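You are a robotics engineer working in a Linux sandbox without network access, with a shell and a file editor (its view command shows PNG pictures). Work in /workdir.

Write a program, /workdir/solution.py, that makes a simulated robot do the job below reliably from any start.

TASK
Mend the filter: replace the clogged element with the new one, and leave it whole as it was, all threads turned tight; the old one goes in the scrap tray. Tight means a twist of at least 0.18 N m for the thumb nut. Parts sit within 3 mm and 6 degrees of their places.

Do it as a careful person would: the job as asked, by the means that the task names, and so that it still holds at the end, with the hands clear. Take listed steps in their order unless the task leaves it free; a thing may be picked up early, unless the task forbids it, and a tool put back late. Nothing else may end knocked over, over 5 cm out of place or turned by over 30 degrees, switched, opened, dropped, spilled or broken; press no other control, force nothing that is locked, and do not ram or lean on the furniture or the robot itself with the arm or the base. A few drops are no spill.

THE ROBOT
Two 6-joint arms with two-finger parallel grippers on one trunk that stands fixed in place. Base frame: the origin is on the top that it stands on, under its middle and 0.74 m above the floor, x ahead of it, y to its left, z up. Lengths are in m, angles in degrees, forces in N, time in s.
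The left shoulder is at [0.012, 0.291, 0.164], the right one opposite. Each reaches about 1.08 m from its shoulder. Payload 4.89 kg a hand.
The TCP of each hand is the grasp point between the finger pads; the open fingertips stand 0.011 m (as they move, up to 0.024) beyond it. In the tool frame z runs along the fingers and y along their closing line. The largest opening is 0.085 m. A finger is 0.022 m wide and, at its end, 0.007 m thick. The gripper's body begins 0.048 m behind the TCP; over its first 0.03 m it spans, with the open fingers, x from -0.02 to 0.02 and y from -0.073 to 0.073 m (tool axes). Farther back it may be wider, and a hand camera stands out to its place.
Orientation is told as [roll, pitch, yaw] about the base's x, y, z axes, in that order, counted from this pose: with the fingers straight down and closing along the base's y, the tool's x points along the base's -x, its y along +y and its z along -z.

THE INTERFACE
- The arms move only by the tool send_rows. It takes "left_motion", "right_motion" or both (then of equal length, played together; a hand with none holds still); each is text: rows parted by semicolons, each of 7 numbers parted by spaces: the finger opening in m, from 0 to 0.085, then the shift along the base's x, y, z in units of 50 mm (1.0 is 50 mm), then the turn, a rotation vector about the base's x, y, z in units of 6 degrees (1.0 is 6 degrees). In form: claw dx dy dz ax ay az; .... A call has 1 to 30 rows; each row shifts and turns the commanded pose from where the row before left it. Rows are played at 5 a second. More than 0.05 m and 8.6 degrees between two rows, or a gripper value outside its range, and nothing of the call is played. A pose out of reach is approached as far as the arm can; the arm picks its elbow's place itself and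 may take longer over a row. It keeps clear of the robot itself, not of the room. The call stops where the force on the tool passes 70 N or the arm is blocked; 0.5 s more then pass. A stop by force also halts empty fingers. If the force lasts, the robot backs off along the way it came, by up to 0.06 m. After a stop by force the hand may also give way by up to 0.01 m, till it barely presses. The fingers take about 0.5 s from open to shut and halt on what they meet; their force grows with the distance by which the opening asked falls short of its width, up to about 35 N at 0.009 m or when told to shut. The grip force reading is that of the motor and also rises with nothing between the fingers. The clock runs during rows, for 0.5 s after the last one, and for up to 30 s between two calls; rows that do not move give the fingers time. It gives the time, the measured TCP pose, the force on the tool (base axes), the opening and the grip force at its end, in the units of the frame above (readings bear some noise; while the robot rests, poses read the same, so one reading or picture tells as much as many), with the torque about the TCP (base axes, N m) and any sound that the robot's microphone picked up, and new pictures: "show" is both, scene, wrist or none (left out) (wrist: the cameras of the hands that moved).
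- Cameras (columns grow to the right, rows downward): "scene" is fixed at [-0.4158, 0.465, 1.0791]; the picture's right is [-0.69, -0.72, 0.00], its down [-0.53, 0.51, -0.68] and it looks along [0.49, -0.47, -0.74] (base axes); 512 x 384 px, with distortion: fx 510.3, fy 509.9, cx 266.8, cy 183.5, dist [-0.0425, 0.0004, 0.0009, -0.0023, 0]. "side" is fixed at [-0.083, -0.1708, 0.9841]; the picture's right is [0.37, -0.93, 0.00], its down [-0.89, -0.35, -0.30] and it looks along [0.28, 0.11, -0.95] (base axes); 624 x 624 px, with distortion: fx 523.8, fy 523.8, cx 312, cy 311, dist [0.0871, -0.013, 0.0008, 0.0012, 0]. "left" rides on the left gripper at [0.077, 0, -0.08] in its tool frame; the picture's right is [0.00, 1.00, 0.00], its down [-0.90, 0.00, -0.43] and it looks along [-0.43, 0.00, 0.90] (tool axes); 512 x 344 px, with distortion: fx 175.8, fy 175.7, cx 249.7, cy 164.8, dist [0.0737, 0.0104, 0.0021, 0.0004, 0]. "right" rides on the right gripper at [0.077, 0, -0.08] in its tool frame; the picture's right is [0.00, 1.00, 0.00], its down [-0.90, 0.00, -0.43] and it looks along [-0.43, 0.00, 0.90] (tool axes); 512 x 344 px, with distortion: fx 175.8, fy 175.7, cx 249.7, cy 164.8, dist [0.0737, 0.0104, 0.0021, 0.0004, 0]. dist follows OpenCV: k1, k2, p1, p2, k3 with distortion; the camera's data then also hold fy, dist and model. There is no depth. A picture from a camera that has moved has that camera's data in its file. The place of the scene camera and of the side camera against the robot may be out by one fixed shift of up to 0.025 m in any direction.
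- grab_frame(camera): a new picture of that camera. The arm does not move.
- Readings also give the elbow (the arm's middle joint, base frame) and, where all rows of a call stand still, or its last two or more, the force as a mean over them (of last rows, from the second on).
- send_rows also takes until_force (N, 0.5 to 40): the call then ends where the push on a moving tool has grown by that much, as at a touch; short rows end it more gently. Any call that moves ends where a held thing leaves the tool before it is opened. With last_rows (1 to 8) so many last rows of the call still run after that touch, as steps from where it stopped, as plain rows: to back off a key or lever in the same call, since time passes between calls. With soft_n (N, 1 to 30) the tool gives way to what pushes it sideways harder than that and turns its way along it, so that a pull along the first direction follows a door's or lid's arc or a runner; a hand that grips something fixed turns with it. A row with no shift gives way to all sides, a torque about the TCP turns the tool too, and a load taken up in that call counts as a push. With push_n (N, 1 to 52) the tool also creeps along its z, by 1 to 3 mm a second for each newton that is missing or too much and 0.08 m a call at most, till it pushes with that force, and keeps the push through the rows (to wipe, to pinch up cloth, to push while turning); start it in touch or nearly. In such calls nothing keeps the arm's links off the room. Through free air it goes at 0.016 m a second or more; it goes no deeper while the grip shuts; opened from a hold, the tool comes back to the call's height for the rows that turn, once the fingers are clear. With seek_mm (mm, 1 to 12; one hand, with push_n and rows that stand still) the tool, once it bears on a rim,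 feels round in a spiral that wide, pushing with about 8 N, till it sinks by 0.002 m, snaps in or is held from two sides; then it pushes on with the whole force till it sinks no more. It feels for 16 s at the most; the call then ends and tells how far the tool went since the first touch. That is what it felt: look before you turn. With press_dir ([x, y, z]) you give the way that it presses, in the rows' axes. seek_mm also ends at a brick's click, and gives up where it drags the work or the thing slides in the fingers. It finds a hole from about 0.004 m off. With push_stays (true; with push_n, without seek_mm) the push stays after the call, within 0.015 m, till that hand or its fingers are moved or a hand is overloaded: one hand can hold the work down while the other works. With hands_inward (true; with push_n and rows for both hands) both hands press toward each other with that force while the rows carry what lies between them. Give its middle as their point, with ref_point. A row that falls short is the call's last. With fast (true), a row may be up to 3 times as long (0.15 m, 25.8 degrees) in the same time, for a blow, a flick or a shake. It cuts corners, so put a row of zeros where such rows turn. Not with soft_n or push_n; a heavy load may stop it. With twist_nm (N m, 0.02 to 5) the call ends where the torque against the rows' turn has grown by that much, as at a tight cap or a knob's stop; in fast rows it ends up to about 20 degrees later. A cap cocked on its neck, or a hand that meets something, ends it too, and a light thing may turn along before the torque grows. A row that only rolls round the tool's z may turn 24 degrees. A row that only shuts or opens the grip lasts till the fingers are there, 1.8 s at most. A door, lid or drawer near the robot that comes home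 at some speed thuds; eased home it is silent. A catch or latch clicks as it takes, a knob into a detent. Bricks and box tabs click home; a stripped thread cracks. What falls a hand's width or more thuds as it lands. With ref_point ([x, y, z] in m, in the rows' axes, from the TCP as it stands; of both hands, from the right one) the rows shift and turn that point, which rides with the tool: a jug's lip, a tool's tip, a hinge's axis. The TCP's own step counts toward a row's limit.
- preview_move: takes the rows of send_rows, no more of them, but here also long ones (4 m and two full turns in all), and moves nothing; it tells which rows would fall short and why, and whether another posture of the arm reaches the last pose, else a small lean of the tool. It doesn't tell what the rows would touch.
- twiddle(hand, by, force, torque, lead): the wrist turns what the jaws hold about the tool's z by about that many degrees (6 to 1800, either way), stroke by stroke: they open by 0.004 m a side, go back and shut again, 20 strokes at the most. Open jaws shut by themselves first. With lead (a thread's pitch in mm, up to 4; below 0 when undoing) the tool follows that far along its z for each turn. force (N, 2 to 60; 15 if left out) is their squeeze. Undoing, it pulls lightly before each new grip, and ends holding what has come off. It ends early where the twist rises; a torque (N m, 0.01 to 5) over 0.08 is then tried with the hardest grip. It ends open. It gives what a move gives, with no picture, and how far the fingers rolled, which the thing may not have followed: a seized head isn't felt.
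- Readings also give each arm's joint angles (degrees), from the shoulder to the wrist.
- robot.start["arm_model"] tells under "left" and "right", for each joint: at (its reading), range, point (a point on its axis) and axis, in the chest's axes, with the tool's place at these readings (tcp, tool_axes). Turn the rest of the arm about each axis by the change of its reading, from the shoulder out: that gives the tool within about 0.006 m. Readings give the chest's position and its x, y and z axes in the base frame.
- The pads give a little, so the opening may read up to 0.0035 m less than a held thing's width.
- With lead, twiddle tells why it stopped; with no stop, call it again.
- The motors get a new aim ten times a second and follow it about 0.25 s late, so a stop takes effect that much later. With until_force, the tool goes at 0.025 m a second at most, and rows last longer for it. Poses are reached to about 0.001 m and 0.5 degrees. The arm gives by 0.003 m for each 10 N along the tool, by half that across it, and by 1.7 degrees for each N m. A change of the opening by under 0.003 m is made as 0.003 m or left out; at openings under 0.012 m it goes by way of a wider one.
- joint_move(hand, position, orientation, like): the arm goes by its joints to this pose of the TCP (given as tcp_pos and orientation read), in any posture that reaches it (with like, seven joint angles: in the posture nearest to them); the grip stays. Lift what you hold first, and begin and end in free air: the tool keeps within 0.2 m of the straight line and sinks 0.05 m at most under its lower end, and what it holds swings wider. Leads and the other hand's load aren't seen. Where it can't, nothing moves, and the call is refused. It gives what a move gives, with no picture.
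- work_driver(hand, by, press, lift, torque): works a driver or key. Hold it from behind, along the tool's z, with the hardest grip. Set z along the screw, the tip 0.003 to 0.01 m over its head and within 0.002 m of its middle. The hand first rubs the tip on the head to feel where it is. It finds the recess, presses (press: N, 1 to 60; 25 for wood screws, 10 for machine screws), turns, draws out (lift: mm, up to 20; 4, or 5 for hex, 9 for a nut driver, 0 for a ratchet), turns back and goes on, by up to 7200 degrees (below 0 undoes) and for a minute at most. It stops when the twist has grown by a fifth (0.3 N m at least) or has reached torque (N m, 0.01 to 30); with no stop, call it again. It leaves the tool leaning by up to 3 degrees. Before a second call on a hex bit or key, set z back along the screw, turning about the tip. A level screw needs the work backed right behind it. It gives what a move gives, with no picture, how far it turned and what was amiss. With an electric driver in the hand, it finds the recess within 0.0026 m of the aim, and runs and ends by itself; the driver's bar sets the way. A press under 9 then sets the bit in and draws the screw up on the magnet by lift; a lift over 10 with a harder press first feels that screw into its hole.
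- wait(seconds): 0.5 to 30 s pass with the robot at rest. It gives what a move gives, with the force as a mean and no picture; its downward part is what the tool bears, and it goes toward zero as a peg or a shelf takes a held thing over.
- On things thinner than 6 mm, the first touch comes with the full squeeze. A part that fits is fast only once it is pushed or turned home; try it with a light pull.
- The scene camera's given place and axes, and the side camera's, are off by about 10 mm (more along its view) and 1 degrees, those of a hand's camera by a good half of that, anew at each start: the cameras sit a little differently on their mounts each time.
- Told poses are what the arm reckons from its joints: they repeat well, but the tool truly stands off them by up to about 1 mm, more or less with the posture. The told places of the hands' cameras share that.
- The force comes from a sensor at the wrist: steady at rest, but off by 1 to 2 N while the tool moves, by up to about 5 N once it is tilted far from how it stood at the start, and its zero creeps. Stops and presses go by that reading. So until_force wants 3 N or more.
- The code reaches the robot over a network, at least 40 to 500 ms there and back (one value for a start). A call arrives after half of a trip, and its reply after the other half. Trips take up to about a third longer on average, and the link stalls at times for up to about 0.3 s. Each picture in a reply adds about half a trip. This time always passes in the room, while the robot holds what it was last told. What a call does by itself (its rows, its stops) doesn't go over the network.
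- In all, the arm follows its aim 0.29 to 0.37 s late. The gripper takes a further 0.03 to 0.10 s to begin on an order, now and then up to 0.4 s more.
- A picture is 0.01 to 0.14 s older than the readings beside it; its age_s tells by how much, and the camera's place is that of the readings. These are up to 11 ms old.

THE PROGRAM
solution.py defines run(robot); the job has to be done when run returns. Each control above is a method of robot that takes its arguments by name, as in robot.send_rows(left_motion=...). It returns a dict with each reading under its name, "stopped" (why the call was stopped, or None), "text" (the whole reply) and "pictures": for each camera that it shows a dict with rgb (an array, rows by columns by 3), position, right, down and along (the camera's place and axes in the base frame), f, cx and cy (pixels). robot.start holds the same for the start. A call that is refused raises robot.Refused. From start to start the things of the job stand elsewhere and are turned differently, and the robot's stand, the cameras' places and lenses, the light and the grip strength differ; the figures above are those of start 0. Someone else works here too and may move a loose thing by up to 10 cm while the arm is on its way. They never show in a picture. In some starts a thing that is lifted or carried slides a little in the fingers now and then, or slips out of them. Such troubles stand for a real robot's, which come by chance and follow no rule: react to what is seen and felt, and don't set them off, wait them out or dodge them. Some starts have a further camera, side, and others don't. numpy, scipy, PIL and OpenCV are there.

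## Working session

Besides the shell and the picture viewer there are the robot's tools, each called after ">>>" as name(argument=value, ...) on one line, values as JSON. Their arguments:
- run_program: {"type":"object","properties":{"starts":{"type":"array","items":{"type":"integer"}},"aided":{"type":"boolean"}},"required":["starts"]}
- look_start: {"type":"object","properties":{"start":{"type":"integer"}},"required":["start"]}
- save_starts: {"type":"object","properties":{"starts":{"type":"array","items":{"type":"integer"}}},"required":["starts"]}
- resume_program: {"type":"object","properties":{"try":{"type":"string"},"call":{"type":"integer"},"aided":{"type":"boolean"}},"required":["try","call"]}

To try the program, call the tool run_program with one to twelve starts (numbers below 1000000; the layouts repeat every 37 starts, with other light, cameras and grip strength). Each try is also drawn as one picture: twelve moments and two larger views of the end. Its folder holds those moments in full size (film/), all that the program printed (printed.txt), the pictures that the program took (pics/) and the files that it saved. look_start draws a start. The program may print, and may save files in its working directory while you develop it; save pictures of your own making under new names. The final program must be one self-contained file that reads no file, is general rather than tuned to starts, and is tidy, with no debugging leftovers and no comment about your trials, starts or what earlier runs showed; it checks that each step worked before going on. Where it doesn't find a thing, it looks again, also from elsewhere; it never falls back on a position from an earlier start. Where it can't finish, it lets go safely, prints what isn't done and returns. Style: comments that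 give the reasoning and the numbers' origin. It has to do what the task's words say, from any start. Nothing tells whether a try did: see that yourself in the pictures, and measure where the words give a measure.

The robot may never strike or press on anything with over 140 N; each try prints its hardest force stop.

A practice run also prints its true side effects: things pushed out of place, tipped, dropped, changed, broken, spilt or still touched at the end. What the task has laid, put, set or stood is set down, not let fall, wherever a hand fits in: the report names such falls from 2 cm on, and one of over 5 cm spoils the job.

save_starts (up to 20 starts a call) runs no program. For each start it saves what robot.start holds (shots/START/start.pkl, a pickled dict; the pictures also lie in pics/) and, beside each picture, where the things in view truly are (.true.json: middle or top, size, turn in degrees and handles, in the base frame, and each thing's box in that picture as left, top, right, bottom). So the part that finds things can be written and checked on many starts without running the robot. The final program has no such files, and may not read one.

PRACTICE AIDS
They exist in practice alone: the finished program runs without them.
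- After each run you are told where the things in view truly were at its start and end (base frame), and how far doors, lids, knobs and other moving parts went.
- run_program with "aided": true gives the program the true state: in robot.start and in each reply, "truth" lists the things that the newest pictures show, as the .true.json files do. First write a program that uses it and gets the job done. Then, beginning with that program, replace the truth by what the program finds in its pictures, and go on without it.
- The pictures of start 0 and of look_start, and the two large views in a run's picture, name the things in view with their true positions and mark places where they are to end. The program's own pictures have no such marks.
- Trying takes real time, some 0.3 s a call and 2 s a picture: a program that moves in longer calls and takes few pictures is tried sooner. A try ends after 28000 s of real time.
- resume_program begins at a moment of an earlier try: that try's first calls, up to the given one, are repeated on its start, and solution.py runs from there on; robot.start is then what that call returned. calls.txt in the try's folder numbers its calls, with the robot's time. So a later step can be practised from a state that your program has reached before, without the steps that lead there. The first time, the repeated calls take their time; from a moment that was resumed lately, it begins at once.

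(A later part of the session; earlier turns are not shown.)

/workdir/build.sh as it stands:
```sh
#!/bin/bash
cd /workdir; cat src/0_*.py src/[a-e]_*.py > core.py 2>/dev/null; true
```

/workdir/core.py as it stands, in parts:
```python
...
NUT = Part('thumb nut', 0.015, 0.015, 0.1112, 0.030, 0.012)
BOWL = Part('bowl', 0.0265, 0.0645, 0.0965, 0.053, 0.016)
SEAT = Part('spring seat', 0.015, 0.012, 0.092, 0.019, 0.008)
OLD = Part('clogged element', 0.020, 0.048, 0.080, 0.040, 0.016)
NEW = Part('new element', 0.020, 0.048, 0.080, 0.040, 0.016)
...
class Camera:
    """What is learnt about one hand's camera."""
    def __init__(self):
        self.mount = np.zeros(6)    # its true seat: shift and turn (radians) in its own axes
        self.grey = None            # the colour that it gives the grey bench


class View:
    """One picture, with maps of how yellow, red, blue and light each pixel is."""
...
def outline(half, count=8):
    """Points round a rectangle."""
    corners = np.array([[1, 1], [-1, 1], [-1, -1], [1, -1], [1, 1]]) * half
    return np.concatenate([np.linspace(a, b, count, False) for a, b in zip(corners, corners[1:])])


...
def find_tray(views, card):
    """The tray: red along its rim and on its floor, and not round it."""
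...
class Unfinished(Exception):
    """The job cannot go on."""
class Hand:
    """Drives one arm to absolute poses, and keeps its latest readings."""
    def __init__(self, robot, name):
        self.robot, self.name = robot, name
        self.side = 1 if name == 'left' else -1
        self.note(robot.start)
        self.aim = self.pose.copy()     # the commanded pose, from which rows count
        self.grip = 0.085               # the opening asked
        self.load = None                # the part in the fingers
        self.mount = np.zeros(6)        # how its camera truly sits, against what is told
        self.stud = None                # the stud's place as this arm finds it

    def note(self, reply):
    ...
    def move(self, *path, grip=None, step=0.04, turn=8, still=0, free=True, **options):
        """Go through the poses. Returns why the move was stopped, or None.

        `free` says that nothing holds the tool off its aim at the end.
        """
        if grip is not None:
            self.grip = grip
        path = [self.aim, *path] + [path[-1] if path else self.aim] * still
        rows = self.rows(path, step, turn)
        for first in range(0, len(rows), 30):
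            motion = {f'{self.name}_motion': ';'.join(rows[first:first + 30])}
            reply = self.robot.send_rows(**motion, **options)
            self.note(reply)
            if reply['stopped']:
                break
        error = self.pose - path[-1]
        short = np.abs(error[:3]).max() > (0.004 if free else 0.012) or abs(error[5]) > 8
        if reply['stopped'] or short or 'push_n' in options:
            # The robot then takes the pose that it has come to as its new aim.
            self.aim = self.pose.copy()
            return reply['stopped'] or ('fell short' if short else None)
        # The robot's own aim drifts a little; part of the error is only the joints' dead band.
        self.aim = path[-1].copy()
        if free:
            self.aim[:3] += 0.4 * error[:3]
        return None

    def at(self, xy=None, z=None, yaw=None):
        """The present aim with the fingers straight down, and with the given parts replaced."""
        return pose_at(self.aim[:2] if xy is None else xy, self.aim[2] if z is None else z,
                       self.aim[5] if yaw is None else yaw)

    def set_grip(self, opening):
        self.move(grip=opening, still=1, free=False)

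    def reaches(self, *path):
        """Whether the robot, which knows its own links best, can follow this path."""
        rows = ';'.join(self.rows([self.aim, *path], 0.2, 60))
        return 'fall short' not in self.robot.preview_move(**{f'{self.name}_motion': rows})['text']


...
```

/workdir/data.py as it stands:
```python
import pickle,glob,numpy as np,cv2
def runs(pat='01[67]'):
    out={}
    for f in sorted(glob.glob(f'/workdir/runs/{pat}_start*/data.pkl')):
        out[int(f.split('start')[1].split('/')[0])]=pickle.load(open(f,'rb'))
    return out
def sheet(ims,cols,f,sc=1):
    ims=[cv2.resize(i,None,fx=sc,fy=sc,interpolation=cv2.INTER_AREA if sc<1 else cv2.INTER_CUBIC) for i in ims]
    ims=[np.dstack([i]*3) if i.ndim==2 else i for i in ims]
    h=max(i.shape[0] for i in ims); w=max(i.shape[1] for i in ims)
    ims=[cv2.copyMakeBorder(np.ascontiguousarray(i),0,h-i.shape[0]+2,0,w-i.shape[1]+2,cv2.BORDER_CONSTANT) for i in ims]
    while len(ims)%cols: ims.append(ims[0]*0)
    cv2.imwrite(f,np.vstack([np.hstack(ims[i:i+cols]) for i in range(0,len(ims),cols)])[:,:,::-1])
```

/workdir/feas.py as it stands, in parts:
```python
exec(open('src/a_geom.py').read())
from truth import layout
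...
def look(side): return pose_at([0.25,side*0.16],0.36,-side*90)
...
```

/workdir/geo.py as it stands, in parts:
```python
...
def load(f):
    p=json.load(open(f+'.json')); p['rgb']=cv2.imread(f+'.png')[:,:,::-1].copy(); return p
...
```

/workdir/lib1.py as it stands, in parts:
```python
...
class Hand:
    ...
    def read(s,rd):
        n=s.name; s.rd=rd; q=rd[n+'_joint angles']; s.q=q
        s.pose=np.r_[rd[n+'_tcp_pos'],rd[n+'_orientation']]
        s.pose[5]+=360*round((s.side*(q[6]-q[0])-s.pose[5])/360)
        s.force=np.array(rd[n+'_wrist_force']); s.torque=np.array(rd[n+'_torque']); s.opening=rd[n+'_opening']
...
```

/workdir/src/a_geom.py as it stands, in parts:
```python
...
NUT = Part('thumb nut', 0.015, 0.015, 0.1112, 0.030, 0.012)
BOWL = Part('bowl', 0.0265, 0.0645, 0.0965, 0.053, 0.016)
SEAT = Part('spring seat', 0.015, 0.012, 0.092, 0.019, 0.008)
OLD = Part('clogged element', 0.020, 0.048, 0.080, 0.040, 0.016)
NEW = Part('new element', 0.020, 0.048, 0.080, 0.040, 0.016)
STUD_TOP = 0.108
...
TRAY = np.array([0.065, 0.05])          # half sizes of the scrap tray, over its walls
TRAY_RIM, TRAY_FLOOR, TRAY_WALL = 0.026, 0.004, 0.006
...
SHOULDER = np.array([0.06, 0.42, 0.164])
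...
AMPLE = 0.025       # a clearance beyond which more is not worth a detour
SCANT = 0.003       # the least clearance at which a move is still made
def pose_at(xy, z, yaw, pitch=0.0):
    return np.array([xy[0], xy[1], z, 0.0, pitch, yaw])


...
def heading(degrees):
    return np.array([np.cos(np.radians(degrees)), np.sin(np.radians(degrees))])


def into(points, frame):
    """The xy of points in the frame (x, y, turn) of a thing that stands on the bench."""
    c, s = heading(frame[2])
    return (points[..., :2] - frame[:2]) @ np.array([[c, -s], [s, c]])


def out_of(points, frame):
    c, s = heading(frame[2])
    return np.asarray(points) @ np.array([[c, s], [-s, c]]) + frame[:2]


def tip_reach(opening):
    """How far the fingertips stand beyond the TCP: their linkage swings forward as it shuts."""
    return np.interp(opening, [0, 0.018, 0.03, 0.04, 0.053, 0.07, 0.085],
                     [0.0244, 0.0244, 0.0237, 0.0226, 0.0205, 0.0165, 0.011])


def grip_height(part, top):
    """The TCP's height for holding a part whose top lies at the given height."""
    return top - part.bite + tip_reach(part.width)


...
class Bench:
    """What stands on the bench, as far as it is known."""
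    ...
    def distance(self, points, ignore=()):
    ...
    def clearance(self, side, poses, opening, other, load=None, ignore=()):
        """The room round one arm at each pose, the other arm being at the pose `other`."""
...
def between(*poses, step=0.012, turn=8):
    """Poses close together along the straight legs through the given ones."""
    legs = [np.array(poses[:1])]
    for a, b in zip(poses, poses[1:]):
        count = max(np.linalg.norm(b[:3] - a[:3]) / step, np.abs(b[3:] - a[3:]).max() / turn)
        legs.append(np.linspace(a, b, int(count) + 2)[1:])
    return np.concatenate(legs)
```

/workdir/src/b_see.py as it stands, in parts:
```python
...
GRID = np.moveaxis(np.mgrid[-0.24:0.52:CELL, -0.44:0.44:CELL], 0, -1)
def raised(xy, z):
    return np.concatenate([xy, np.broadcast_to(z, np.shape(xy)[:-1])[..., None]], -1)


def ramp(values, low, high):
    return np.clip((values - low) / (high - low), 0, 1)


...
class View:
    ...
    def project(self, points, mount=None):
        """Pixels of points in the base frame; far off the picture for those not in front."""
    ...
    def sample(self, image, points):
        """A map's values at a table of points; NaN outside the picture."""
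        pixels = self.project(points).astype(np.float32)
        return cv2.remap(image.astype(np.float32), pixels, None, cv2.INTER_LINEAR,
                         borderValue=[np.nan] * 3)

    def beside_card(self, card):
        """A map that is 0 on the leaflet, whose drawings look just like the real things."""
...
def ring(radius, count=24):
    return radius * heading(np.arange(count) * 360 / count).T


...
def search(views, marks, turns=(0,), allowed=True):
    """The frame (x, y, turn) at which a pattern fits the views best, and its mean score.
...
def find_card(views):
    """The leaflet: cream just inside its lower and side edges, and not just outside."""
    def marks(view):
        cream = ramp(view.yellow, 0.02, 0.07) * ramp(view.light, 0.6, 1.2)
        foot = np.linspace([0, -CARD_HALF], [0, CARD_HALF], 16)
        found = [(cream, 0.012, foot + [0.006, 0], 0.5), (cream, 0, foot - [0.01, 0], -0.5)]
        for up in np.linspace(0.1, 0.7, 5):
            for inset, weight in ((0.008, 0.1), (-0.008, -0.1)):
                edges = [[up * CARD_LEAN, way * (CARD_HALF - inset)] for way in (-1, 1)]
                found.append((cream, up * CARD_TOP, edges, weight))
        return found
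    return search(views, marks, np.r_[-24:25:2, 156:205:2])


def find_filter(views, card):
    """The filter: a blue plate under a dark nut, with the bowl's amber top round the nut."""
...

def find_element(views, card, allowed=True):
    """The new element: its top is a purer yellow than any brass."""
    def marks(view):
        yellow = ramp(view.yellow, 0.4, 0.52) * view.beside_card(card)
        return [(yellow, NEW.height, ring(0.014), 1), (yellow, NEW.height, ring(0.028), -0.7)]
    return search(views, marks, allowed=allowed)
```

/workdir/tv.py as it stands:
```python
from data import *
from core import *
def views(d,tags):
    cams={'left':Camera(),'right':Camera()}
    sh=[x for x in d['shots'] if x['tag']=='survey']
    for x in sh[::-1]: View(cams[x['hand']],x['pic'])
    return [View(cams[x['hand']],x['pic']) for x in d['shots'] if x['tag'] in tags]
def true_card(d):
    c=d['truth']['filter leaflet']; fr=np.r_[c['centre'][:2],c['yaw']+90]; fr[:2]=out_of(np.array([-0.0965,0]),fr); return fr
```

View /workdir/v/a.png

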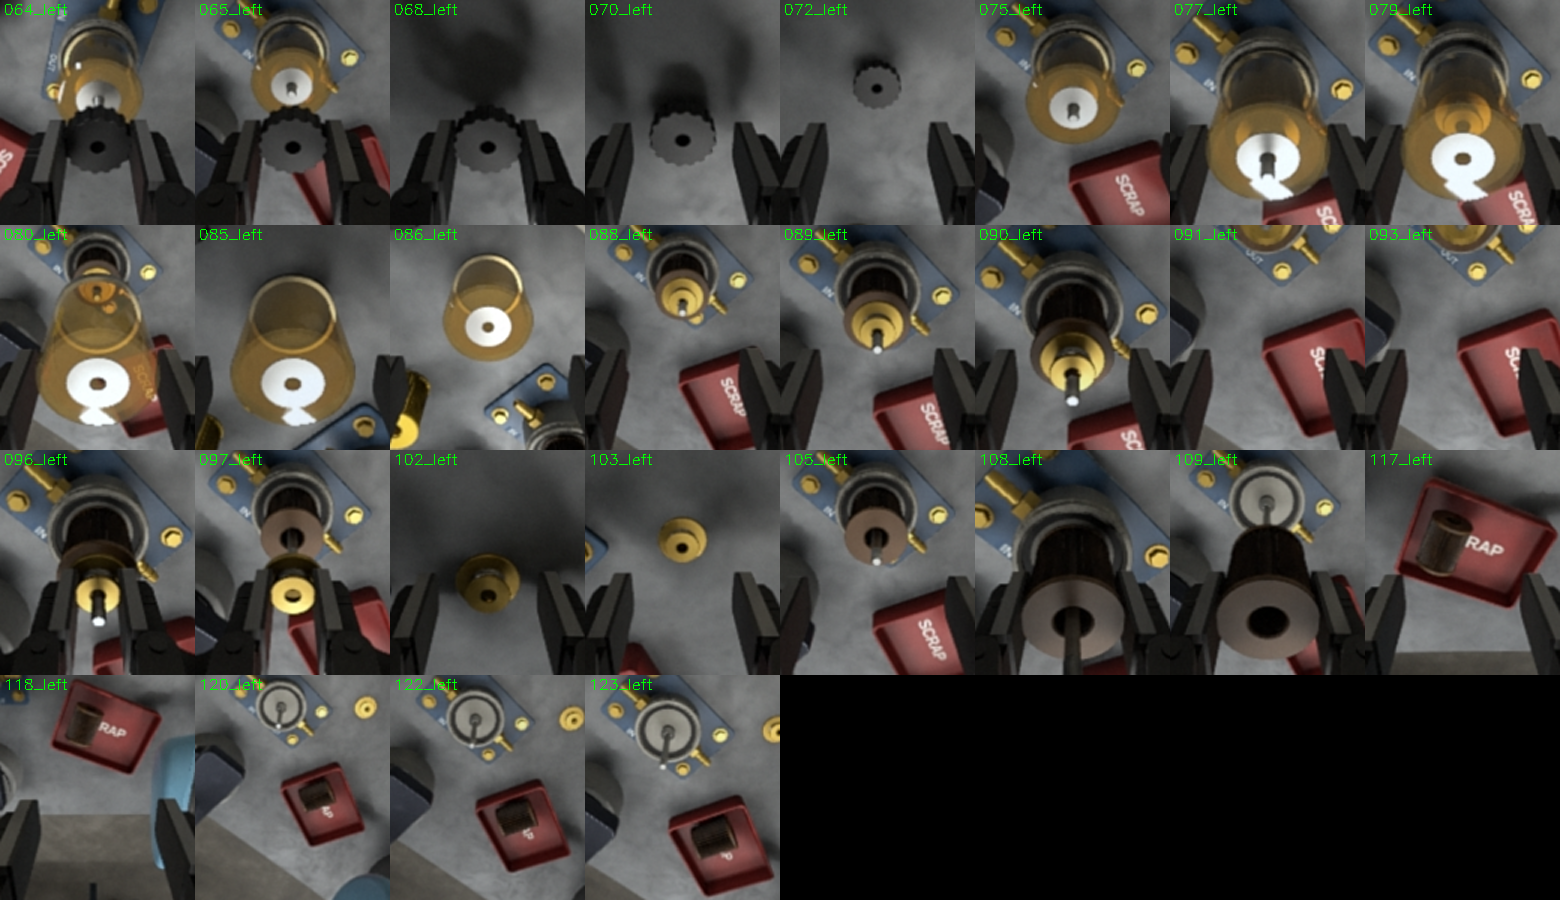

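```bash
cd /workdir; python3 - <<'E'
s=open('src/b_see.py').read()
a=s.index('def find_element')
s=s[:a]+'''def find_element(views, card, allowed=True):
    """The new element: from foot to top a purer yellow than any brass."""
    def marks(view):
        yellow = ramp(view.yellow, 0.3, 0.42) * view.beside_card(card)
        return [(yellow, NEW.height, ring(0.014), 0.7), (yellow, 0.01, ring(0.01), 0.3),
                (yellow, NEW.height / 2, ring(0.05), -1)]
    return search(views, marks, allowed=allowed)


# The circular edges that a part shows from above: (radius, depth below its top, weight).
ELEMENT_RIMS = [(0.02, 0, 2), (0.008, 0, 1)]
RIMS = {NUT: [(0.0143, 0, 2), (0.0034, 0, 1)],
        BOWL: [(0.026, 0.001, 1), (0.0135, 0, 1), (0.0038, 0, 0.5)],
        SEAT: [(0.015, 0.009, 1), (0.0095, 0, 1), (0.0035, 0, 0.5)],
        OLD: ELEMENT_RIMS, NEW: ELEMENT_RIMS}


def find_rims(view, rims, top, near, reach):
    """The middle of a set of level circles, within `reach` of `near`, and how well they fit.

    The picture is laid flat at each circle's height; edges count by running along the circle.
    The fit is about 1 for clean edges all round and about 0 for bench.
    """
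    cell = 0.0005 if reach < 0.04 else 0.001
    span = int((max(radius for radius, _, _ in rims) + 0.003) / cell)
    half = int(reach / cell) + span
    offsets = np.moveaxis(np.mgrid[-half:half + 1, -half:half + 1], 0, -1) * cell
    local = offsets[half - span:half + span + 1, half - span:half + span + 1] @ [1, 1j]
    maps = np.dstack([np.log(view.light + 0.1), 2 * view.yellow, 2 * view.red])
    pixel = np.linalg.norm(view.position - raised(near, top)) / view.picture['f']
    score = 0
    for radius, depth, weight in rims:
        flat = view.sample(maps, raised(near + offsets, top - depth))
        flat = cv2.GaussianBlur(flat, (0, 0), max(0.6, 0.4 * pixel / cell))
        dx, dy = np.nan_to_num(np.gradient(flat, cell / pixel, axis=(0, 1)))
        # Squaring doubles the angles, so that an edge counts whichever side is the lighter.
        edge = ((dx + 1j * dy) ** 2).sum(-1)
        edge /= (np.abs(edge) + 0.04 ** 2) ** 0.75 * 0.4
        band = np.exp(-((np.abs(local) - radius) / max(cell, 0.7 * pixel)) ** 2)
        kernel = band * np.exp(2j * np.angle(local)) * weight / band.sum()
        score = (score + cv2.filter2D(edge.real, -1, kernel.real)
                 + cv2.filter2D(edge.imag, -1, kernel.imag))
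    score = score / sum(weight for _, _, weight in rims) * (np.linalg.norm(offsets, axis=-1) < reach)
    best = np.unravel_index(score.argmax(), score.shape)
    peak = np.maximum(score - 0.7 * score[best] + 1e-9, 0)
    peak *= np.linalg.norm(offsets - offsets[best], axis=-1) < 0.003
    return near + np.tensordot(peak, offsets) / peak.sum(), score[best]


def calibrate(sightings, guess):
    """Fit the camera's seat to pictures of one standing point, and return that point's xy.

    Each sighting is (view, height, xy as found). The camera's error turns with the hand while
    the point stays, so sightings from different sides and heights tell the two apart.
    """
    camera = sightings[0][0].camera
    seen = [view.project(raised(xy, z)) for view, z, xy in sightings]
    spread = np.r_[0.005, 0.005, 0.008, np.radians([0.6] * 3)]  # what the mount may be off by

    def misfit(unknown):
        pixels = [view.project(raised(unknown[6:], z), unknown[:6] * spread)
                  for view, z, _ in sightings]
        return np.r_[(np.array(pixels) - seen).ravel() / 0.3, 0.5 * unknown[:6]]

    fit = optimize.least_squares(misfit, np.r_[np.zeros(6), guess], loss='soft_l1',
                                 x_scale=[1] * 6 + [0.005] * 2)
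    camera.mount = fit.x[:6] * spread
    return fit.x[6:], 0.3 * np.abs(fit.fun[:-6]).max()
'''
s=s.replace('''    return search(views, marks, np.r_[-24:25:2, 156:205:2])
''','''    # It stands behind the work or behind the robot, and faces the work.
    turns = np.r_[-24:25:2, 156:205:2]
    facing = np.moveaxis((GRID - [0.05, 0]) @ heading(turns), -1, 0) > 0
    return search(views, marks, turns, facing)
''')
open('src/b_see.py','w').write(s)
E
./build.sh
cat > t2.py <<'E'
from tv import *
import time
D=runs(); ims=[]
for s,d in D.items():
    V=views(d,['survey','nut','new']); th=d['truth']; t0=time.time()
    F=np.array(th['thumb nut']['centre'][:2]); E=np.array(th['new element']['centre'][:2])
    c,sc=find_card(V[:4]); e=c-true_card(d); o=f'{s} card {sc:.2f} {np.round(e[:2]*1000)} {(e[2]+180)%360-180:.0f}'
    f,sc=find_element(V[:4],c); o+=f" el {sc:.2f} {np.round((f[:2]-E)*1000)}"
    g=find_filter(V[:4],c)[0][:2]
    rims=RIMS[NUT]+[(0.026,NUT.home-BOWL.home+0.001,1)]
    S=[];sc=[]
    for v in V[4:9]:
        xy,q=find_rims(v,rims,NUT.home,g,0.025); S.append((v,NUT.home,xy)); sc.append(q)
    xy,res=calibrate(S,g); m=V[4].camera.mount
    o+=f' | q {min(sc):.2f} nut {np.round((xy-F)*1000,1)} res {res:.2f} mount {np.round(m[:3]*1000)} {np.degrees(m[3:]).round(1)}'
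    xy,q=find_rims(V[9],RIMS[NEW],NEW.height,f[:2],0.03); o+=f' new {q:.2f} {np.round((xy-E)*1000,1)}'
    print(o,f'{time.time()-t0:.1f}')
E
python3 t2.py
```

```text
37 card 0.66 [-2.  1.] 0 el 0.85 [ 4. -1.] | q 0.67 nut [-0.3  0.6] res 0.36 mount [-1.  4. -4.] [-0.1 -0.2 -0. ] new 1.16 [-0.7 -1. ] 0.9
38 card 0.26 [ 3. 23.] 5 el 0.77 [-8.  9.] | q 0.81 nut [-0.9  0.9] res 0.23 mount [ 7.  3. 11.] [-0.6  0.6  0.2] new 1.30 [-0.4  0.4] 0.8
39 card 0.54 [-3.  3.] -1 el 0.73 [4. 2.] | q 0.75 nut [-0.1  0.5] res 0.65 mount [ 1.  4. -0.] [-0.2 -0.  -0. ] new 1.38 [-0.1 -0.6] 0.8
40 card 0.46 [-4. -7.] 0 el 0.90 [ 1. -5.] | q 0.78 nut [ 0.1 -0.1] res 0.34 mount [-4.  1.  1.] [-0.2  0.2  0.1] new 1.20 [ 0.3 -0.1] 0.8
41 card 0.46 [-2. -4.] 0 el 0.85 [ 4. -2.] | q 0.66 nut [-0.7 -0.6] res 0.11 mount [ -5.   4. -14.] [0.3 0.2 0.2] new 1.24 [-0.4 -1.9] 0.8
42 card 0.53 [-1. -3.] 0 el 0.64 [-0. -2.] | q 0.80 nut [-0.2 -0.3] res 0.34 mount [2. 1. 3.] [-0.1  0.2  0.1] new 1.40 [-0.9 -1.2] 0.8
43 card 0.35 [6. 8.] 3 el 0.85 [3. 4.] | q 0.75 nut [0.5 0.6] res 0.30 mount [1. 0. 8.] [-0.3  0.6  0.3] new 1.16 [0.5 1. ] 0.8
44 card 0.51 [1. 3.] -1 el 0.89 [3. 0.] | q 0.79 nut [-0.4 -0.1] res 0.45 mount [ 8. -4.  1.] [ 0.2 -0.2 -0.2] new 1.19 [-0.7 -0.6] 0.9
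45 card 0.44 [ 3. -8.] 1 el 0.84 [ 7. -5.] | q 0.75 nut [-0.5 -0.6] res 0.44 mount [ 4. -3. -0.] [ 0.1 -0.2 -0.2] new 1.20 [ 0.3 -0.2] 0.9
46 card 0.52 [0. 1.] 0 el 0.88 [2. 3.] | q 0.71 nut [-0.6  0.7] res 0.70 mount [-0.  1.  9.] [-0.2  0.2  0.1] new 1.11 [-1.2  0.2] 0.8
47 card 0.43 [ 1. -2.] 0 el 0.84 [1. 5.] | q 0.48 nut [-0.1 -0.3] res 7.86 mount [ 1. -0. 21.] [-0.4  0.4  0.2] new 1.24 [-0.  -0.3] 0.9
48 card 0.41 [ 5. -5.] -1 el 0.74 [10.  1.] | q 0.74 nut [ 1.  -0.4] res 0.06 mount [-0. -2.  9.] [-0.1 -0.1 -0.1] new 1.27 [ 0.5 -1.1] 0.8
49 card 0.52 [ 6. -2.] 1 el 0.45 [11.  0.] | q 0.78 nut [-0.1 -0.1] res 0.43 mount [-3.  4.  3.] [-0.2 -0.   0. ] new 1.31 [-0.4 -1.3] 0.8
50 card 0.36 [ 3. -4.] 0 el 0.79 [3. 4.] | q 0.74 nut [-0.5 -0.2] res 0.18 mount [5. 2. 8.] [-0.3  0.5  0.2] new 1.34 [-0.4 -0.5] 0.8
51 card 0.44 [0. 3.] -1 el 0.45 [10. -5.] | q 0.75 nut [-0.4 -0.7] res 0.17 mount [-6.  4.  7.] [-0.4 -0.4 -0.1] new 1.36 [-0.3 -0.5] 0.8
52 card 0.59 [-4.  4.] -1 el 0.80 [2. 1.] | q 0.82 nut [-0.4  0. ] res 0.51 mount [-0.  2.  4.] [-0.   0.2  0.1] new 1.18 [0.4 0.7] 0.8
54 card 0.29 [1. 7.] 1 el 0.83 [-1. -1.] | q 0.72 nut [0.6 0.5] res 0.16 mount [-3. -0.  3.] [-0.1  0.3  0.2] new 1.13 [-0.2  0.4] 0.7
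55 card 0.52 [-5. -1.] 0 el 0.88 [1. 3.] | q 0.79 nut [-0.5  0.1] res 0.18 mount [ 2. -2.  3.] [ 0.1 -0.  -0. ] new 1.23 [-0.5  0.7] 0.8
57 card 0.50 [-1. -0.] 1 el 0.70 [1. 2.] | q 0.68 nut [-0.6 -0.4] res 0.49 mount [-4.  6. -6.] [0.  0.2 0.2] new 1.16 [-0.1 -0.7] 0.7
59 card 0.38 [ 2. 10.] -1 el 0.49 [ 1. 15.] | q 0.78 nut [0.4 1. ] res 0.32 mount [4. 7. 7.] [-0.5  1.   0.3] new 1.25 [-0.   0.8] 0.7
60 card 0.47 [-1. -2.] 1 el 0.49 [7. 1.] | q 0.80 nut [-0.5  0.6] res 0.30 mount [-2.  3.  7.] [-0.3 -0.2 -0. ] new 1.28 [-0.6 -0.5] 0.7
62 card 0.50 [-0.  0.] -1 el 0.54 [ 9. -3.] | q 0.78 nut [-0.7 -0. ] res 0.55 mount [-1. -3.  3.] [-0.1 -0.4 -0.1] new 1.29 [-0.9 -0.7] 0.8
63 card 0.43 [5. 5.] -1 el 0.38 [12.  4.] | q 0.90 nut [ 0.5 -0.2] res 0.08 mount [-5.  2.  7.] [-0.3 -0.2 -0. ] new 1.29 [ 0.3 -0.6] 0.8
68 card 0.47 [-2. -2.] 0 el 0.86 [ 1. -5.] | q 0.69 nut [-0.2  0.3] res 0.56 mount [ 4.  1. -6.] [ 0.3 -0.3 -0.2] new 1.25 [-1.   0.6] 0.8
```

```bash
cd /workdir; python3 - <<'E'
s=open('src/b_see.py').read()
s=s.replace('''RIMS = {NUT: [(0.0143, 0, 2), (0.0034, 0, 1)],''','''RIMS = {NUT: [(0.0143, 0, 2), (0.0034, 0, 1), (0.0143, NUT.height, 1)],''')
s=s.replace('''        kernel = band *''','''        if depth and radius == rims[0][0]:      # of a foot only the camera's side shows
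            band *= (local / ((view.position[:2] - near) @ [1, 1j] + 1e-9)).real > 0
        kernel = band *''')
s=s.replace('''(0.026, 0.001, 1), (0.0135''','''(0.026, 0, 1), (0.0135''')
s+='''

def bare_bench(views):
    """The cells of the grid round which some view shows nothing but grey bench."""
    bare = np.zeros(GRID.shape[:2], bool)
    disc = np.linalg.norm(np.mgrid[-8:9, -8:9], axis=0) <= 8
    for view in views:
        tint = cv2.blur(view.blue, (3, 3))
        grey = (np.abs(tint) < 0.08) & (view.light > 0.35)
        seen = np.nan_to_num(view.sample(grey, raised(GRID, 0)))
        bare |= cv2.filter2D(seen, -1, disc / disc.sum()) > 0.97
    return bare
'''
open('src/b_see.py','w').write(s)
s=open('src/a_geom.py').read()
s=s.replace("0.053, 0.016)","0.053, 0.024)").replace("0.040, 0.016)","0.040, 0.022)")
open('src/a_geom.py','w').write(s)
s=open('src/c_hand.py').read()
s=s.replace('''        self.mount = np.zeros(6)        # how its camera truly sits, against what is told
        self.stud = None                # the stud's place as this arm finds it
''','''        self.camera = Camera()
''')
s=s.replace('''    def reaches(''','''    def look(self):
        reply = self.robot.grab_frame(camera=self.name)
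        dev_truth(reply)
        return View(self.camera, reply['pictures'][self.name])

    def reaches(''')
s=s.replace('''        error = self.pose - path[-1]
''','''        error = self.pose - path[-1]
        dev_move(self, reply, path[-1], options)
''')
open('src/c_hand.py','w').write(s)
E
cat > src/e_dev.py <<'E'


LOG = open('log.txt', 'w')
def say(*a):
    print(*a); print(*a, file=LOG, flush=True)
def dbg(*a):
    print(*a, file=LOG, flush=True)
def mm(v): return np.round(np.asarray(v) * 1000, 1).tolist()
def dev_truth(reply):
    for t in reply.get('truth', []):
        if t['name'] in ('thumb nut', 'filter bowl', 'spring seat', 'new element', 'clogged element'):
            dbg('        true', t['name'], t.get('centre'), t.get('yaw'), t.get('tilt'))
def dev_move(h, rd, goal, options):
    ex = [l[:150] for l in rd['text'].split('\n') if not l.startswith(('t:', 'left_', 'right_', 'chest', 'head pan', 'left joints', 'right joints'))]
    dbg('   ', h.name[0], rd['t'], mm(h.pose[:3]), h.pose[3:].round(1).tolist(), 'err', mm((h.pose - goal)[:3]), 'F', h.force.tolist(), 'Tz', rd[h.name + '_torque'][2], 'op', h.opening, options or '', *ex)
    if rd['stopped'] and not ('until_force' in options or 'twist_nm' in options or 'seek_mm' in options) or 'heard' in rd['text']:
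        print('   !', rd['t'], mm(h.pose[:3]), *ex)
E
cat > src/d_job.py <<'E'


# ---------------------------------------------------------------------------------------------
# The job
# ---------------------------------------------------------------------------------------------

PITCH = 0.001       # of the stud's thread
LOOK_OVER = 0.05    # from this far above a thing the TCP's fingers do not hide it
FINGER_ROOM = 0.018  # how much wider than a part the fingers open to come down round it


class Slipped(Exception):
    """A part is not, or no longer, in the fingers as it should be."""


class Job:
    def __init__(self, robot):
        self.robot = robot
        self.hands = [Hand(robot, 'left'), Hand(robot, 'right')]
        self.bench = Bench()
        self.active = None      # the arm at work; the other one is swung aside
        self.main = None        # the arm that takes the filter apart
        self.views = []
        self.bare = None

    def other(self, hand):
        return self.hands[hand is self.hands[0]]

    @property
    def stud(self):
        return self.bench.plate[:2]

    # ----- getting about -----

    def room(self, hand, poses, opening, load=None, ignore=()):
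        """Clearance at the poses, with the other arm out of the way."""
        other = self.other(hand)
        aside = other.pose if self.active is hand else self.way_aside(other)[-1]
        return self.bench.clearance(hand.side, poses, opening, aside, load, ignore)

    def best_yaw(self, hand, xy, low, high, opening, ignore=(), load=None):
        """The yaw with room enough for going up and down over xy, and that room."""
        yaws = -hand.side * np.arange(40, 251, 10)
        poses = [pose_at(xy, z, yaw) for yaw in yaws for z in np.linspace(low, high, 5)]
        room = self.room(hand, poses, opening, load, ignore).reshape(len(yaws), -1).min(1)
        # Near 140 degrees the camera points away from both the mast and the leaflet.
        best = np.argmax(np.minimum(room, AMPLE) - 5e-5 * np.abs(np.abs(yaws) - 140))
        return yaws[best], room[best]

    @staticmethod
    def lookout(hand, yaw=90):
        """High over the bench, between the mast and the leaflet."""
        return pose_at([0.19, hand.side * 0.17], 0.36, -hand.side * yaw)

    def way_aside(self, hand):
        """Poses that swing an arm outward about its foot, as far as the leaflet lets it.

        Its shoulder then no longer hangs over the bench. The hand stays close in while it passes
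        the wall, and then stretches out so that the elbow does not lean back over the work.
        """
        foot = SHOULDER[:2] * [1, hand.side]
        bearings = np.arange(-54, 91, 12)
        radii = np.interp(bearings, [-54, -30, 20, 70], [0.32, 0.3, 0.3, 0.45])
        heights = np.interp(bearings, [-54, 0], [0.4, 0.5])
        way = np.array([pose_at(foot + r * heading(hand.side * a), z, hand.side * (a - 36))
                        for a, r, z in zip(bearings, radii, heights)])
        room = self.bench.clearance(hand.side, way, 0.085, self.lookout(self.other(hand)))
        return way[:max(1, np.cumprod(room > 0.015).sum())]

    def go(self, hand, *path, **options):
        """A move through free air, which has to arrive."""
        why = hand.move(*path, **options)
        self.check_hold(hand)
        if why:
            raise Unfinished(f'the {hand.name} arm did not get where it was sent: {why}')

    def check_hold(self, hand):
        if hand.load and hand.opening < hand.load.width - 0.005:
            raise Slipped(f'the {hand.load.name} has left the fingers')

    def travel(self, hand, goal):
        """Go to a pose above the things, as low and as directly as there is room for."""
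        start, other = hand.at(), self.other(hand).pose
        ends = self.bench.clearance(hand.side, [start, goal], hand.opening, other, hand.load)
        lowest = max(start[2], goal[2])
        levels = [lowest] + [z for z in (0.14, 0.17, 0.2, 0.26, 0.34) if z > lowest + 0.01]
        yaws = [(start[5] + goal[5]) / 2, -hand.side * 140, -hand.side * 190]
        detours = [None] + sorted(
            itertools.product([0.11, 0.16, 0.21], np.arange(-0.2, 0.21, 0.1), yaws),
            key=lambda v: np.hypot(*(v[:2] - start[:2])) + np.hypot(*(v[:2] - goal[:2])))
        best, best_spare = None, -np.inf
        for via, z in itertools.product(detours, levels):
            path = [pose_at(start, z, start[5]), pose_at(goal, z, goal[5]), goal]
            if via:
                path.insert(1, pose_at(via, z, via[2]))
            poses = between(start, *path)
            room = self.bench.clearance(hand.side, poses, hand.opening, other, hand.load)
            # Near its ends a way cannot have more room than they have.
            away = [np.linalg.norm(poses[:, :3] - end[:3], axis=1) for end in (start, goal)]
            wanted = np.minimum(AMPLE, np.minimum(ends[0] + 0.1 * away[0], ends[1] + 0.1 * away[1]))
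            spare = (room - wanted).min()
            if spare > best_spare and room.min() > min(SCANT, ends.min() - 0.001):
                best, best_spare = path, spare
            if best_spare > -0.002:
                break
        if best is None:
            raise Unfinished(f'the {hand.name} arm has no clear way to {goal[:3].round(3)}')
        dbg('  travel', mm(ends), mm(best_spare), len(best), mm(best[0][2]))
        self.go(hand, *best, step=0.03 if hand.load else 0.04, still=1)

    def use(self, hand):
        """Let this arm work, with the other one swung aside."""
        if self.active is hand:
            return
        idle = self.other(hand)
        if self.active:
            self.travel(idle, self.lookout(idle))
        self.go(idle, *self.way_aside(idle))
        if self.active:
            self.go(hand, *self.way_aside(hand)[::-1], self.lookout(hand))
        self.active = hand

    # ----- finding things -----

    def survey(self):
        """Find the leaflet, the filter, the tray and the new element from high up."""
        # The arm that is nearer to the middle makes way first; each begins by backing off the wall.
        for hand in sorted(self.hands, key=lambda hand: hand.side * hand.pose[1]):
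            up = hand.at(hand.aim[:2] - [0.03, 0], max(0.36, hand.aim[2]))
            self.go(hand, up, self.lookout(hand, 170), still=1)
            self.views.append(hand.look())
            self.go(hand, self.lookout(hand), turn=20, still=1)
        self.views += [hand.look() for hand in self.hands]
        bench = self.bench
        bench.card, fit = find_card(self.views)
        say('card', bench.card.round(3), round(fit, 2))
        bench.plate, fit = find_filter(self.views, bench.card)
        say('filter', bench.plate.round(3), round(fit, 2))
        bench.tray, fit = find_tray(self.views, bench.card)
        say('tray', bench.tray.round(3), round(fit, 2))
        place, fit = find_element(self.views, bench.card)
        bench.standing[NEW] = place[:2]
        say('element', place.round(3), round(fit, 2))
        self.bare = bare_bench(self.views)

    def calibrate_on(self, hand, rims, xy, top):
        """Look at a standing part from three sides and two heights; returns its xy."""
        yaws = -hand.side * np.arange(70, 231, 10)
        sightings = []
        for rise, count, way in ((0.1, 2, 1), (0.04, 3, -1)):
            poses = np.array([pose_at(xy, top + rise, yaw) for yaw in yaws])[::way]
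            room = self.room(hand, poses, hand.opening)
            poses = poses[room > min(0.01, np.median(room))]
            for pose in poses[np.linspace(0, len(poses) - 1, count).astype(int)]:
                self.travel(hand, pose)
                view = hand.look()
                found, fit = find_rims(view, rims, top, xy, 0.025)
                dbg('  sight', mm(found), round(fit, 2))
                self.views.append(view)
                if fit > 0.4:
                    sightings.append((view, top, found))
        if len(sightings) < 3:
            raise Unfinished('the hand camera could not be calibrated')
        xy, misfit = calibrate(sightings, xy)
        hand.camera.calibrated = True
        say('calibrated', hand.name, mm(xy), round(misfit, 2), mm(hand.camera.mount[:3]))
        return xy

    def sight(self, hand, part):
        """Hover over a part on the bench and find its exact place."""
        for _ in range(4):
            xy = self.bench.standing[part]
            if not hand.camera.calibrated:
                xy = self.bench.standing[part] = self.calibrate_on(hand, RIMS[part], xy, part.height)
            yaw, _ = self.grip_yaw(hand, part, xy)
            self.travel(hand, pose_at(xy, part.height + LOOK_OVER, yaw))
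            found, fit = find_rims(hand.look(), RIMS[part], part.height, xy, 0.025)
            say('sight', part.name, mm(found), mm(found - xy), round(fit, 2))
            if fit < 0.35:
                raise Unfinished(f'the {part.name} is not where it was')
            self.bench.standing[part] = found
            if np.linalg.norm(found - xy) < 0.006:
                return found, yaw
        raise Unfinished(f'the {part.name} does not stay put')

    # ----- choosing -----

    def grip_yaw(self, hand, part, xy, floor=0.0, ignore=None):
        top = floor + part.height
        return self.best_yaw(hand, xy, grip_height(part, top), top + LOOK_OVER,
                             part.width + FINGER_ROOM, [ignore or part])

    def stud_yaw(self, hand, part):
        return self.best_yaw(hand, self.stud, grip_height(part, part.home), self.over_stud(part),
                             part.width + FINGER_ROOM, ['filter'])

    @staticmethod
    def over_stud(part):
        return grip_height(part, STUD_TOP + 0.012 + part.height)

    def free_spot(self, hand, part):
        """The nearest bare place where this hand can stand a part, or None."""
        cells = GRID[::3, ::3][self.bare[::3, ::3]]
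        cells = cells[(cells[:, 0] > 0) & (np.abs(cells[:, 1]) < 0.3)]
        cells = cells[self.bench.distance(raised(cells, 0.01)) > part.radius + 0.025]
        for xy in self.bench.standing.values():     # leave room for the fingers round the others
            cells = cells[np.linalg.norm(cells - xy, axis=1) > 0.08]
        cells = cells[np.argsort(np.linalg.norm(cells - self.stud, axis=1))]
        best, best_room = None, 0.008
        for xy in cells[:120]:
            room = self.grip_yaw(hand, part, xy)[1]
            if room > best_room:
                best, best_room = xy, room
            if room > 0.02:
                break
        return best

    def tray_spot(self, hand):
        """Where in the tray this hand can best stand the old element, and its room there."""
        slack = TRAY - TRAY_WALL - OLD.radius - 0.012
        spots = out_of(np.r_[[[0, 0]], outline(slack, 2)], self.bench.tray)
        rooms = [self.grip_yaw(hand, OLD, xy, TRAY_FLOOR, 'tray')[1] for xy in spots]
        best = int(np.argmax(np.minimum(rooms, 0.015)))
        return spots[best], rooms[best]

    def choose_main(self):
        """The arm that can lay the three parts aside and leaves the least to the other."""
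        def merit(hand):
            standing = dict(self.bench.standing)
            rooms = [self.tray_spot(hand)[1], self.grip_yaw(hand, NEW, standing[NEW])[1]]
            for part in (NUT, BOWL, SEAT):
                spot = self.free_spot(hand, part)
                if spot is not None:
                    self.bench.standing[part] = spot
            laid, self.bench.standing = len(self.bench.standing), standing
            say('merit', hand.name, laid, mm(rooms))
            return laid, sum(room > 0.01 for room in rooms), min(rooms)
        return max(self.hands, key=merit)

    def hand_for(self, room_of):
        """The arm at work if it has room, else whichever has more."""
        if room_of(self.active) > 0.01:
            return self.active
        hand = max(self.hands, key=room_of)
        if room_of(hand) < SCANT:
            raise Unfinished('neither arm can get there')
        return hand

    # ----- handling -----

    def lower(self, hand, xy, z, force=4):
        """Go down gently to z, or to a touch before that. Returns whether it touched."""
        why = hand.move(hand.at(xy, z), step=0.002 if hand.aim[2] - z < 0.03 else 0.004,
                        until_force=force)
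        self.check_hold(hand)
        return why is not None

    def grasp(self, hand, part, xy, top):
        """Come down round a part and shut the fingers on it."""
        z = grip_height(part, top)
        self.go(hand, hand.at(xy, max(hand.aim[2] - 0.02, top + 0.028)))
        if self.lower(hand, xy, z, force=6):
            raise Unfinished(f'the fingers met something on the way down to the {part.name}')
        hand.set_grip(part.width - 0.008)
        if not -0.004 < hand.opening - part.width < 0.002:
            raise Unfinished(f'the fingers did not find the {part.name}')
        hand.load = part

    def release(self, hand, z):
        """Open, and go straight up to z."""
        part, hand.load = hand.load, None
        hand.set_grip(part.width + FINGER_ROOM)
        self.go(hand, hand.at(z=z), step=0.015, still=1)

    def in_hand(self, hand):
        """How far off the tool's axis the held part shows."""
        part = hand.load
        top = hand.pose[2] - grip_height(part, 0)
        found, fit = find_rims(hand.look(), RIMS[part][:2], top, hand.pose[:2], 0.015)
        say('in hand', part.name, mm(into(found, hand.pose[[0, 1, 5]])), round(fit, 2), hand.opening)
        return found - hand.pose[:2], fit

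    def take_from_filter(self, hand, part):
        yaw, _ = self.stud_yaw(hand, part)
        hand.set_grip(part.width + FINGER_ROOM)
        self.travel(hand, pose_at(self.stud, part.home + LOOK_OVER, yaw))
        found, fit = find_rims(hand.look(), RIMS[part], part.home, self.stud, 0.01)
        say('on filter', part.name, mm(found - self.stud), round(fit, 2))
        self.grasp(hand, part, self.stud, part.home)
        self.lift_off(hand)

    def lift_off(self, hand):
        part = hand.load
        why = hand.move(hand.at(self.stud, self.over_stud(part)), step=0.005, until_force=15, still=1)
        self.check_hold(hand)
        if why:
            raise Unfinished(f'the {part.name} does not come off the stud')
        self.bench.stack_top = STUD_TOP
        self.in_hand(hand)

    def stand(self, hand, xy, floor=0.0, ignore=None):
        """Set the held part down, and let go only once it is felt to stand."""
        part = hand.load
        yaw, _ = self.grip_yaw(hand, part, xy, floor, ignore)
        z = grip_height(part, floor + part.height)
        self.travel(hand, pose_at(xy, z + (0.045 if floor else 0.02), yaw))
        self.in_hand(hand)
        touched = self.lower(hand, xy, z - 0.005)
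        say('stand', part.name, touched, mm(hand.pose[2] - z))
        if not touched or hand.pose[2] - z > part.bite:
            raise Unfinished(f'the {part.name} was not felt to stand')
        self.release(hand, floor + part.height + LOOK_OVER)
        found, fit = find_rims(hand.look(), RIMS[part], floor + part.height, xy, 0.015)
        say('stood', part.name, mm(found), mm(found - xy), round(fit, 2))
        self.bench.standing[part] = found

    def lay_aside(self, hand):
        spot = self.free_spot(hand, hand.load)
        if spot is None:
            raise Unfinished(f'there is no free place for the {hand.load.name}')
        self.stand(hand, spot)

    def take_from_bench(self, hand, part):
        hand.set_grip(part.width + FINGER_ROOM)
        xy, _ = self.sight(hand, part)
        self.grasp(hand, part, xy, part.height)
        del self.bench.standing[part]
        self.go(hand, hand.at(z=hand.aim[2] + 0.02), step=0.01, still=1)
        self.in_hand(hand)

    def put_on_stud(self, hand, top):
        """Lower the held part over the stud until its top is no higher than `top`."""
        part = hand.load
        yaw, _ = self.stud_yaw(hand, part)
        self.travel(hand, pose_at(self.stud, self.over_stud(part), yaw))
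        self.in_hand(hand)
        z = grip_height(part, top)
        touched = self.lower(hand, self.stud, z - 0.005)
        say('on stud', part.name, touched, mm(hand.pose[2] - z), mm(hand.pose[:2] - self.stud))
        if hand.pose[2] > z + 0.002:
            hand.move(still=5, free=False, push_n=6, seek_mm=4)
            say('sought', part.name, mm(hand.pose[2] - z), mm(hand.pose[:2] - self.stud))
        if hand.pose[2] > z + 0.002:
            raise Unfinished(f'the {part.name} does not go home')

    def fit(self, hand, part):
        self.take_from_bench(hand, part)
        self.put_on_stud(hand, part.home)
        self.release(hand, part.home + LOOK_OVER)
        found, fit = find_rims(hand.look(), RIMS[part], part.home, self.stud, 0.01)
        say('fitted', part.name, mm(found - self.stud), round(fit, 2))

    # ----- the nut -----

    def stroke_ends(self, hand):
        """The yaws between which the fingers can turn the nut: (lower, higher)."""
        yaws = np.sort(-hand.side * np.arange(50, 231, 5))
        poses = [pose_at(self.stud, grip_height(NUT, NUT.home), yaw) for yaw in yaws]
        room = self.room(hand, poses, NUT.width + 0.01, ignore=['filter'])
        runs, _ = ndimage.label(room > min(0.012, 0.4 * room.max()))
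        yaws = yaws[runs == np.bincount(runs[runs > 0]).argmax()]
        middle = (yaws[0] + yaws[-1]) / 2
        return max(yaws[0], middle - 72), min(yaws[-1], middle + 72)

    def feel_top(self, hand):
        """Touch the nut's top with the shut fingers; returns the TCP's height there."""
        hand.set_grip(0.012)
        z = NUT.home + tip_reach(0.012)
        self.travel(hand, pose_at(self.stud, z + 0.012, np.mean(self.stroke_ends(hand))))
        if not self.lower(hand, self.stud, z - 0.004):
            raise Unfinished('the nut was not felt on the filter')
        felt = hand.pose[2]
        self.go(hand, hand.at(z=z + 0.012))
        say('top', mm(felt - z))
        return felt

    def regrip(self, hand, z, yaw):
        """Let go of the nut, swing back to this yaw and take it again."""
        hand.load = None
        hand.set_grip(NUT.width + 0.01)
        self.go(hand, pose_at(self.stud, z, yaw), turn=24)
        slack = hand.force[2]
        hand.move(grip=NUT.width - 0.012, free=False)
        hand.load = NUT
        self.check_hold(hand)
        return slack

    def nut_is_free(self, hand, slack):
        """A pull of 2.5 mm on a nut that the thread holds loads the arm with some 7 N."""
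        z = hand.aim[2]
        hand.move(hand.at(z=z + 0.0025), still=2, free=False)
        if hand.force[2] > slack - 2.5:
            return True
        hand.move(hand.at(z=z), free=False)
        return False

    def unscrew(self, hand):
        low, high = self.stroke_ends(hand)
        say('strokes', low, high)
        hand.set_grip(NUT.width + 0.01)
        z = grip_height(NUT, NUT.home)
        self.travel(hand, pose_at(self.stud, z + 0.022, low))
        self.grasp(hand, NUT, self.stud, NUT.home)
        turns = 0
        while turns < 12:
            slack = self.regrip(hand, z + turns * PITCH, low)
            turns += (high - low) / 360
            hand.move(hand.at(z=z + turns * PITCH, yaw=high), turn=24, free=False)
            if turns > 3 and self.nut_is_free(hand, slack):
                say('free after', round(turns, 2))
                self.lift_off(hand)
                return turns
        raise Unfinished('the nut does not come off')

    def screw_on(self, hand):
        low, high = self.stroke_ends(hand)
        home = grip_height(NUT, NUT.home)
        self.take_from_bench(hand, NUT)
        self.put_on_stud(hand, NUT.home + 0.007)
        self.bench.stack_top = NUT.home
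        z, turns = hand.pose[2], 0
        while turns < 12:
            start = hand.aim[5]
            z = max(home, z - (start - low) / 360 * PITCH)
            why = hand.move(pose_at(self.stud, z - 0.0005, low), turn=24, free=False, twist_nm=0.12)
            turns += (start - hand.pose[5]) / 360
            if why:
                break
            self.regrip(hand, z, high)
        say('run down', round(turns, 2), why)
        hand.look()
        self.regrip(hand, home, high)
        why = hand.move(hand.at(yaw=high - 60), turn=3, free=False, twist_nm=0.25)
        say('tighten', round(high - hand.pose[5], 1), why)
        hand.look()
        self.regrip(hand, home, high)
        hand.look()
        hand.move(hand.at(yaw=high - 8), turn=2, still=2, free=False)
        hand.look()
        self.release(hand, NUT.home + LOOK_OVER)
        hand.look()

    # ----- the whole -----

    def mend(self):
        self.survey()
        hand = self.main = self.choose_main()
        self.use(hand)
        hand.set_grip(0.056)
        rims = RIMS[NUT] + [(0.026, NUT.home - BOWL.home, 1)]
        self.bench.plate[:2] = self.calibrate_on(hand, rims, self.stud, NUT.home)
        own = [view for view in self.views if view.camera is hand.camera]
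        self.bench.card = find_card(own)[0]
        self.bench.plate[2] = find_filter(own, self.bench.card)[0][2]
        say('again', self.bench.card.round(3), self.bench.plate.round(3))
        whole = self.feel_top(hand)
        self.unscrew(hand)
        self.lay_aside(hand)
        for part in (BOWL, SEAT):
            self.take_from_filter(hand, part)
            self.lay_aside(hand)

        hand = self.hand_for(lambda hand: self.tray_spot(hand)[1])
        self.use(hand)
        self.take_from_filter(hand, OLD)
        self.stand(hand, self.tray_spot(hand)[0], TRAY_FLOOR, 'tray')

        hand = self.hand_for(lambda hand: self.grip_yaw(hand, NEW, self.bench.standing[NEW])[1])
        self.use(hand)
        self.fit(hand, NEW)

        hand = self.main
        self.use(hand)
        for part in (SEAT, BOWL):
            self.fit(hand, part)
        self.screw_on(hand)
        say('DONE top diff', mm(self.feel_top(hand) - whole))
        self.travel(hand, self.lookout(hand))


def run(robot):
    job = Job(robot)
    try:
        job.mend()
    except (Unfinished, Slipped, robot.Refused) as why:
        say(f'Not done: {why}.')
        hand = job.active
        hand.look()
        robot.wait(seconds=2)
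        hand.move(hand.at(z=0.25), still=1)
        hand.look()
E
sed -i 's/        self.grey = None            # the colour that it gives the grey bench/&\n        self.calibrated = False/' src/b_see.py
sed -i 's/^    print(\*a); print(\*a, file=LOG, flush=True)/    print(*a, file=LOG, flush=True)\n    if a[0].startswith(("Not done", "DONE")): print(*a)/' src/e_dev.py
./build.sh; cp core.py solution.py; python3 -c "import core"
```

```text
(no output)
```

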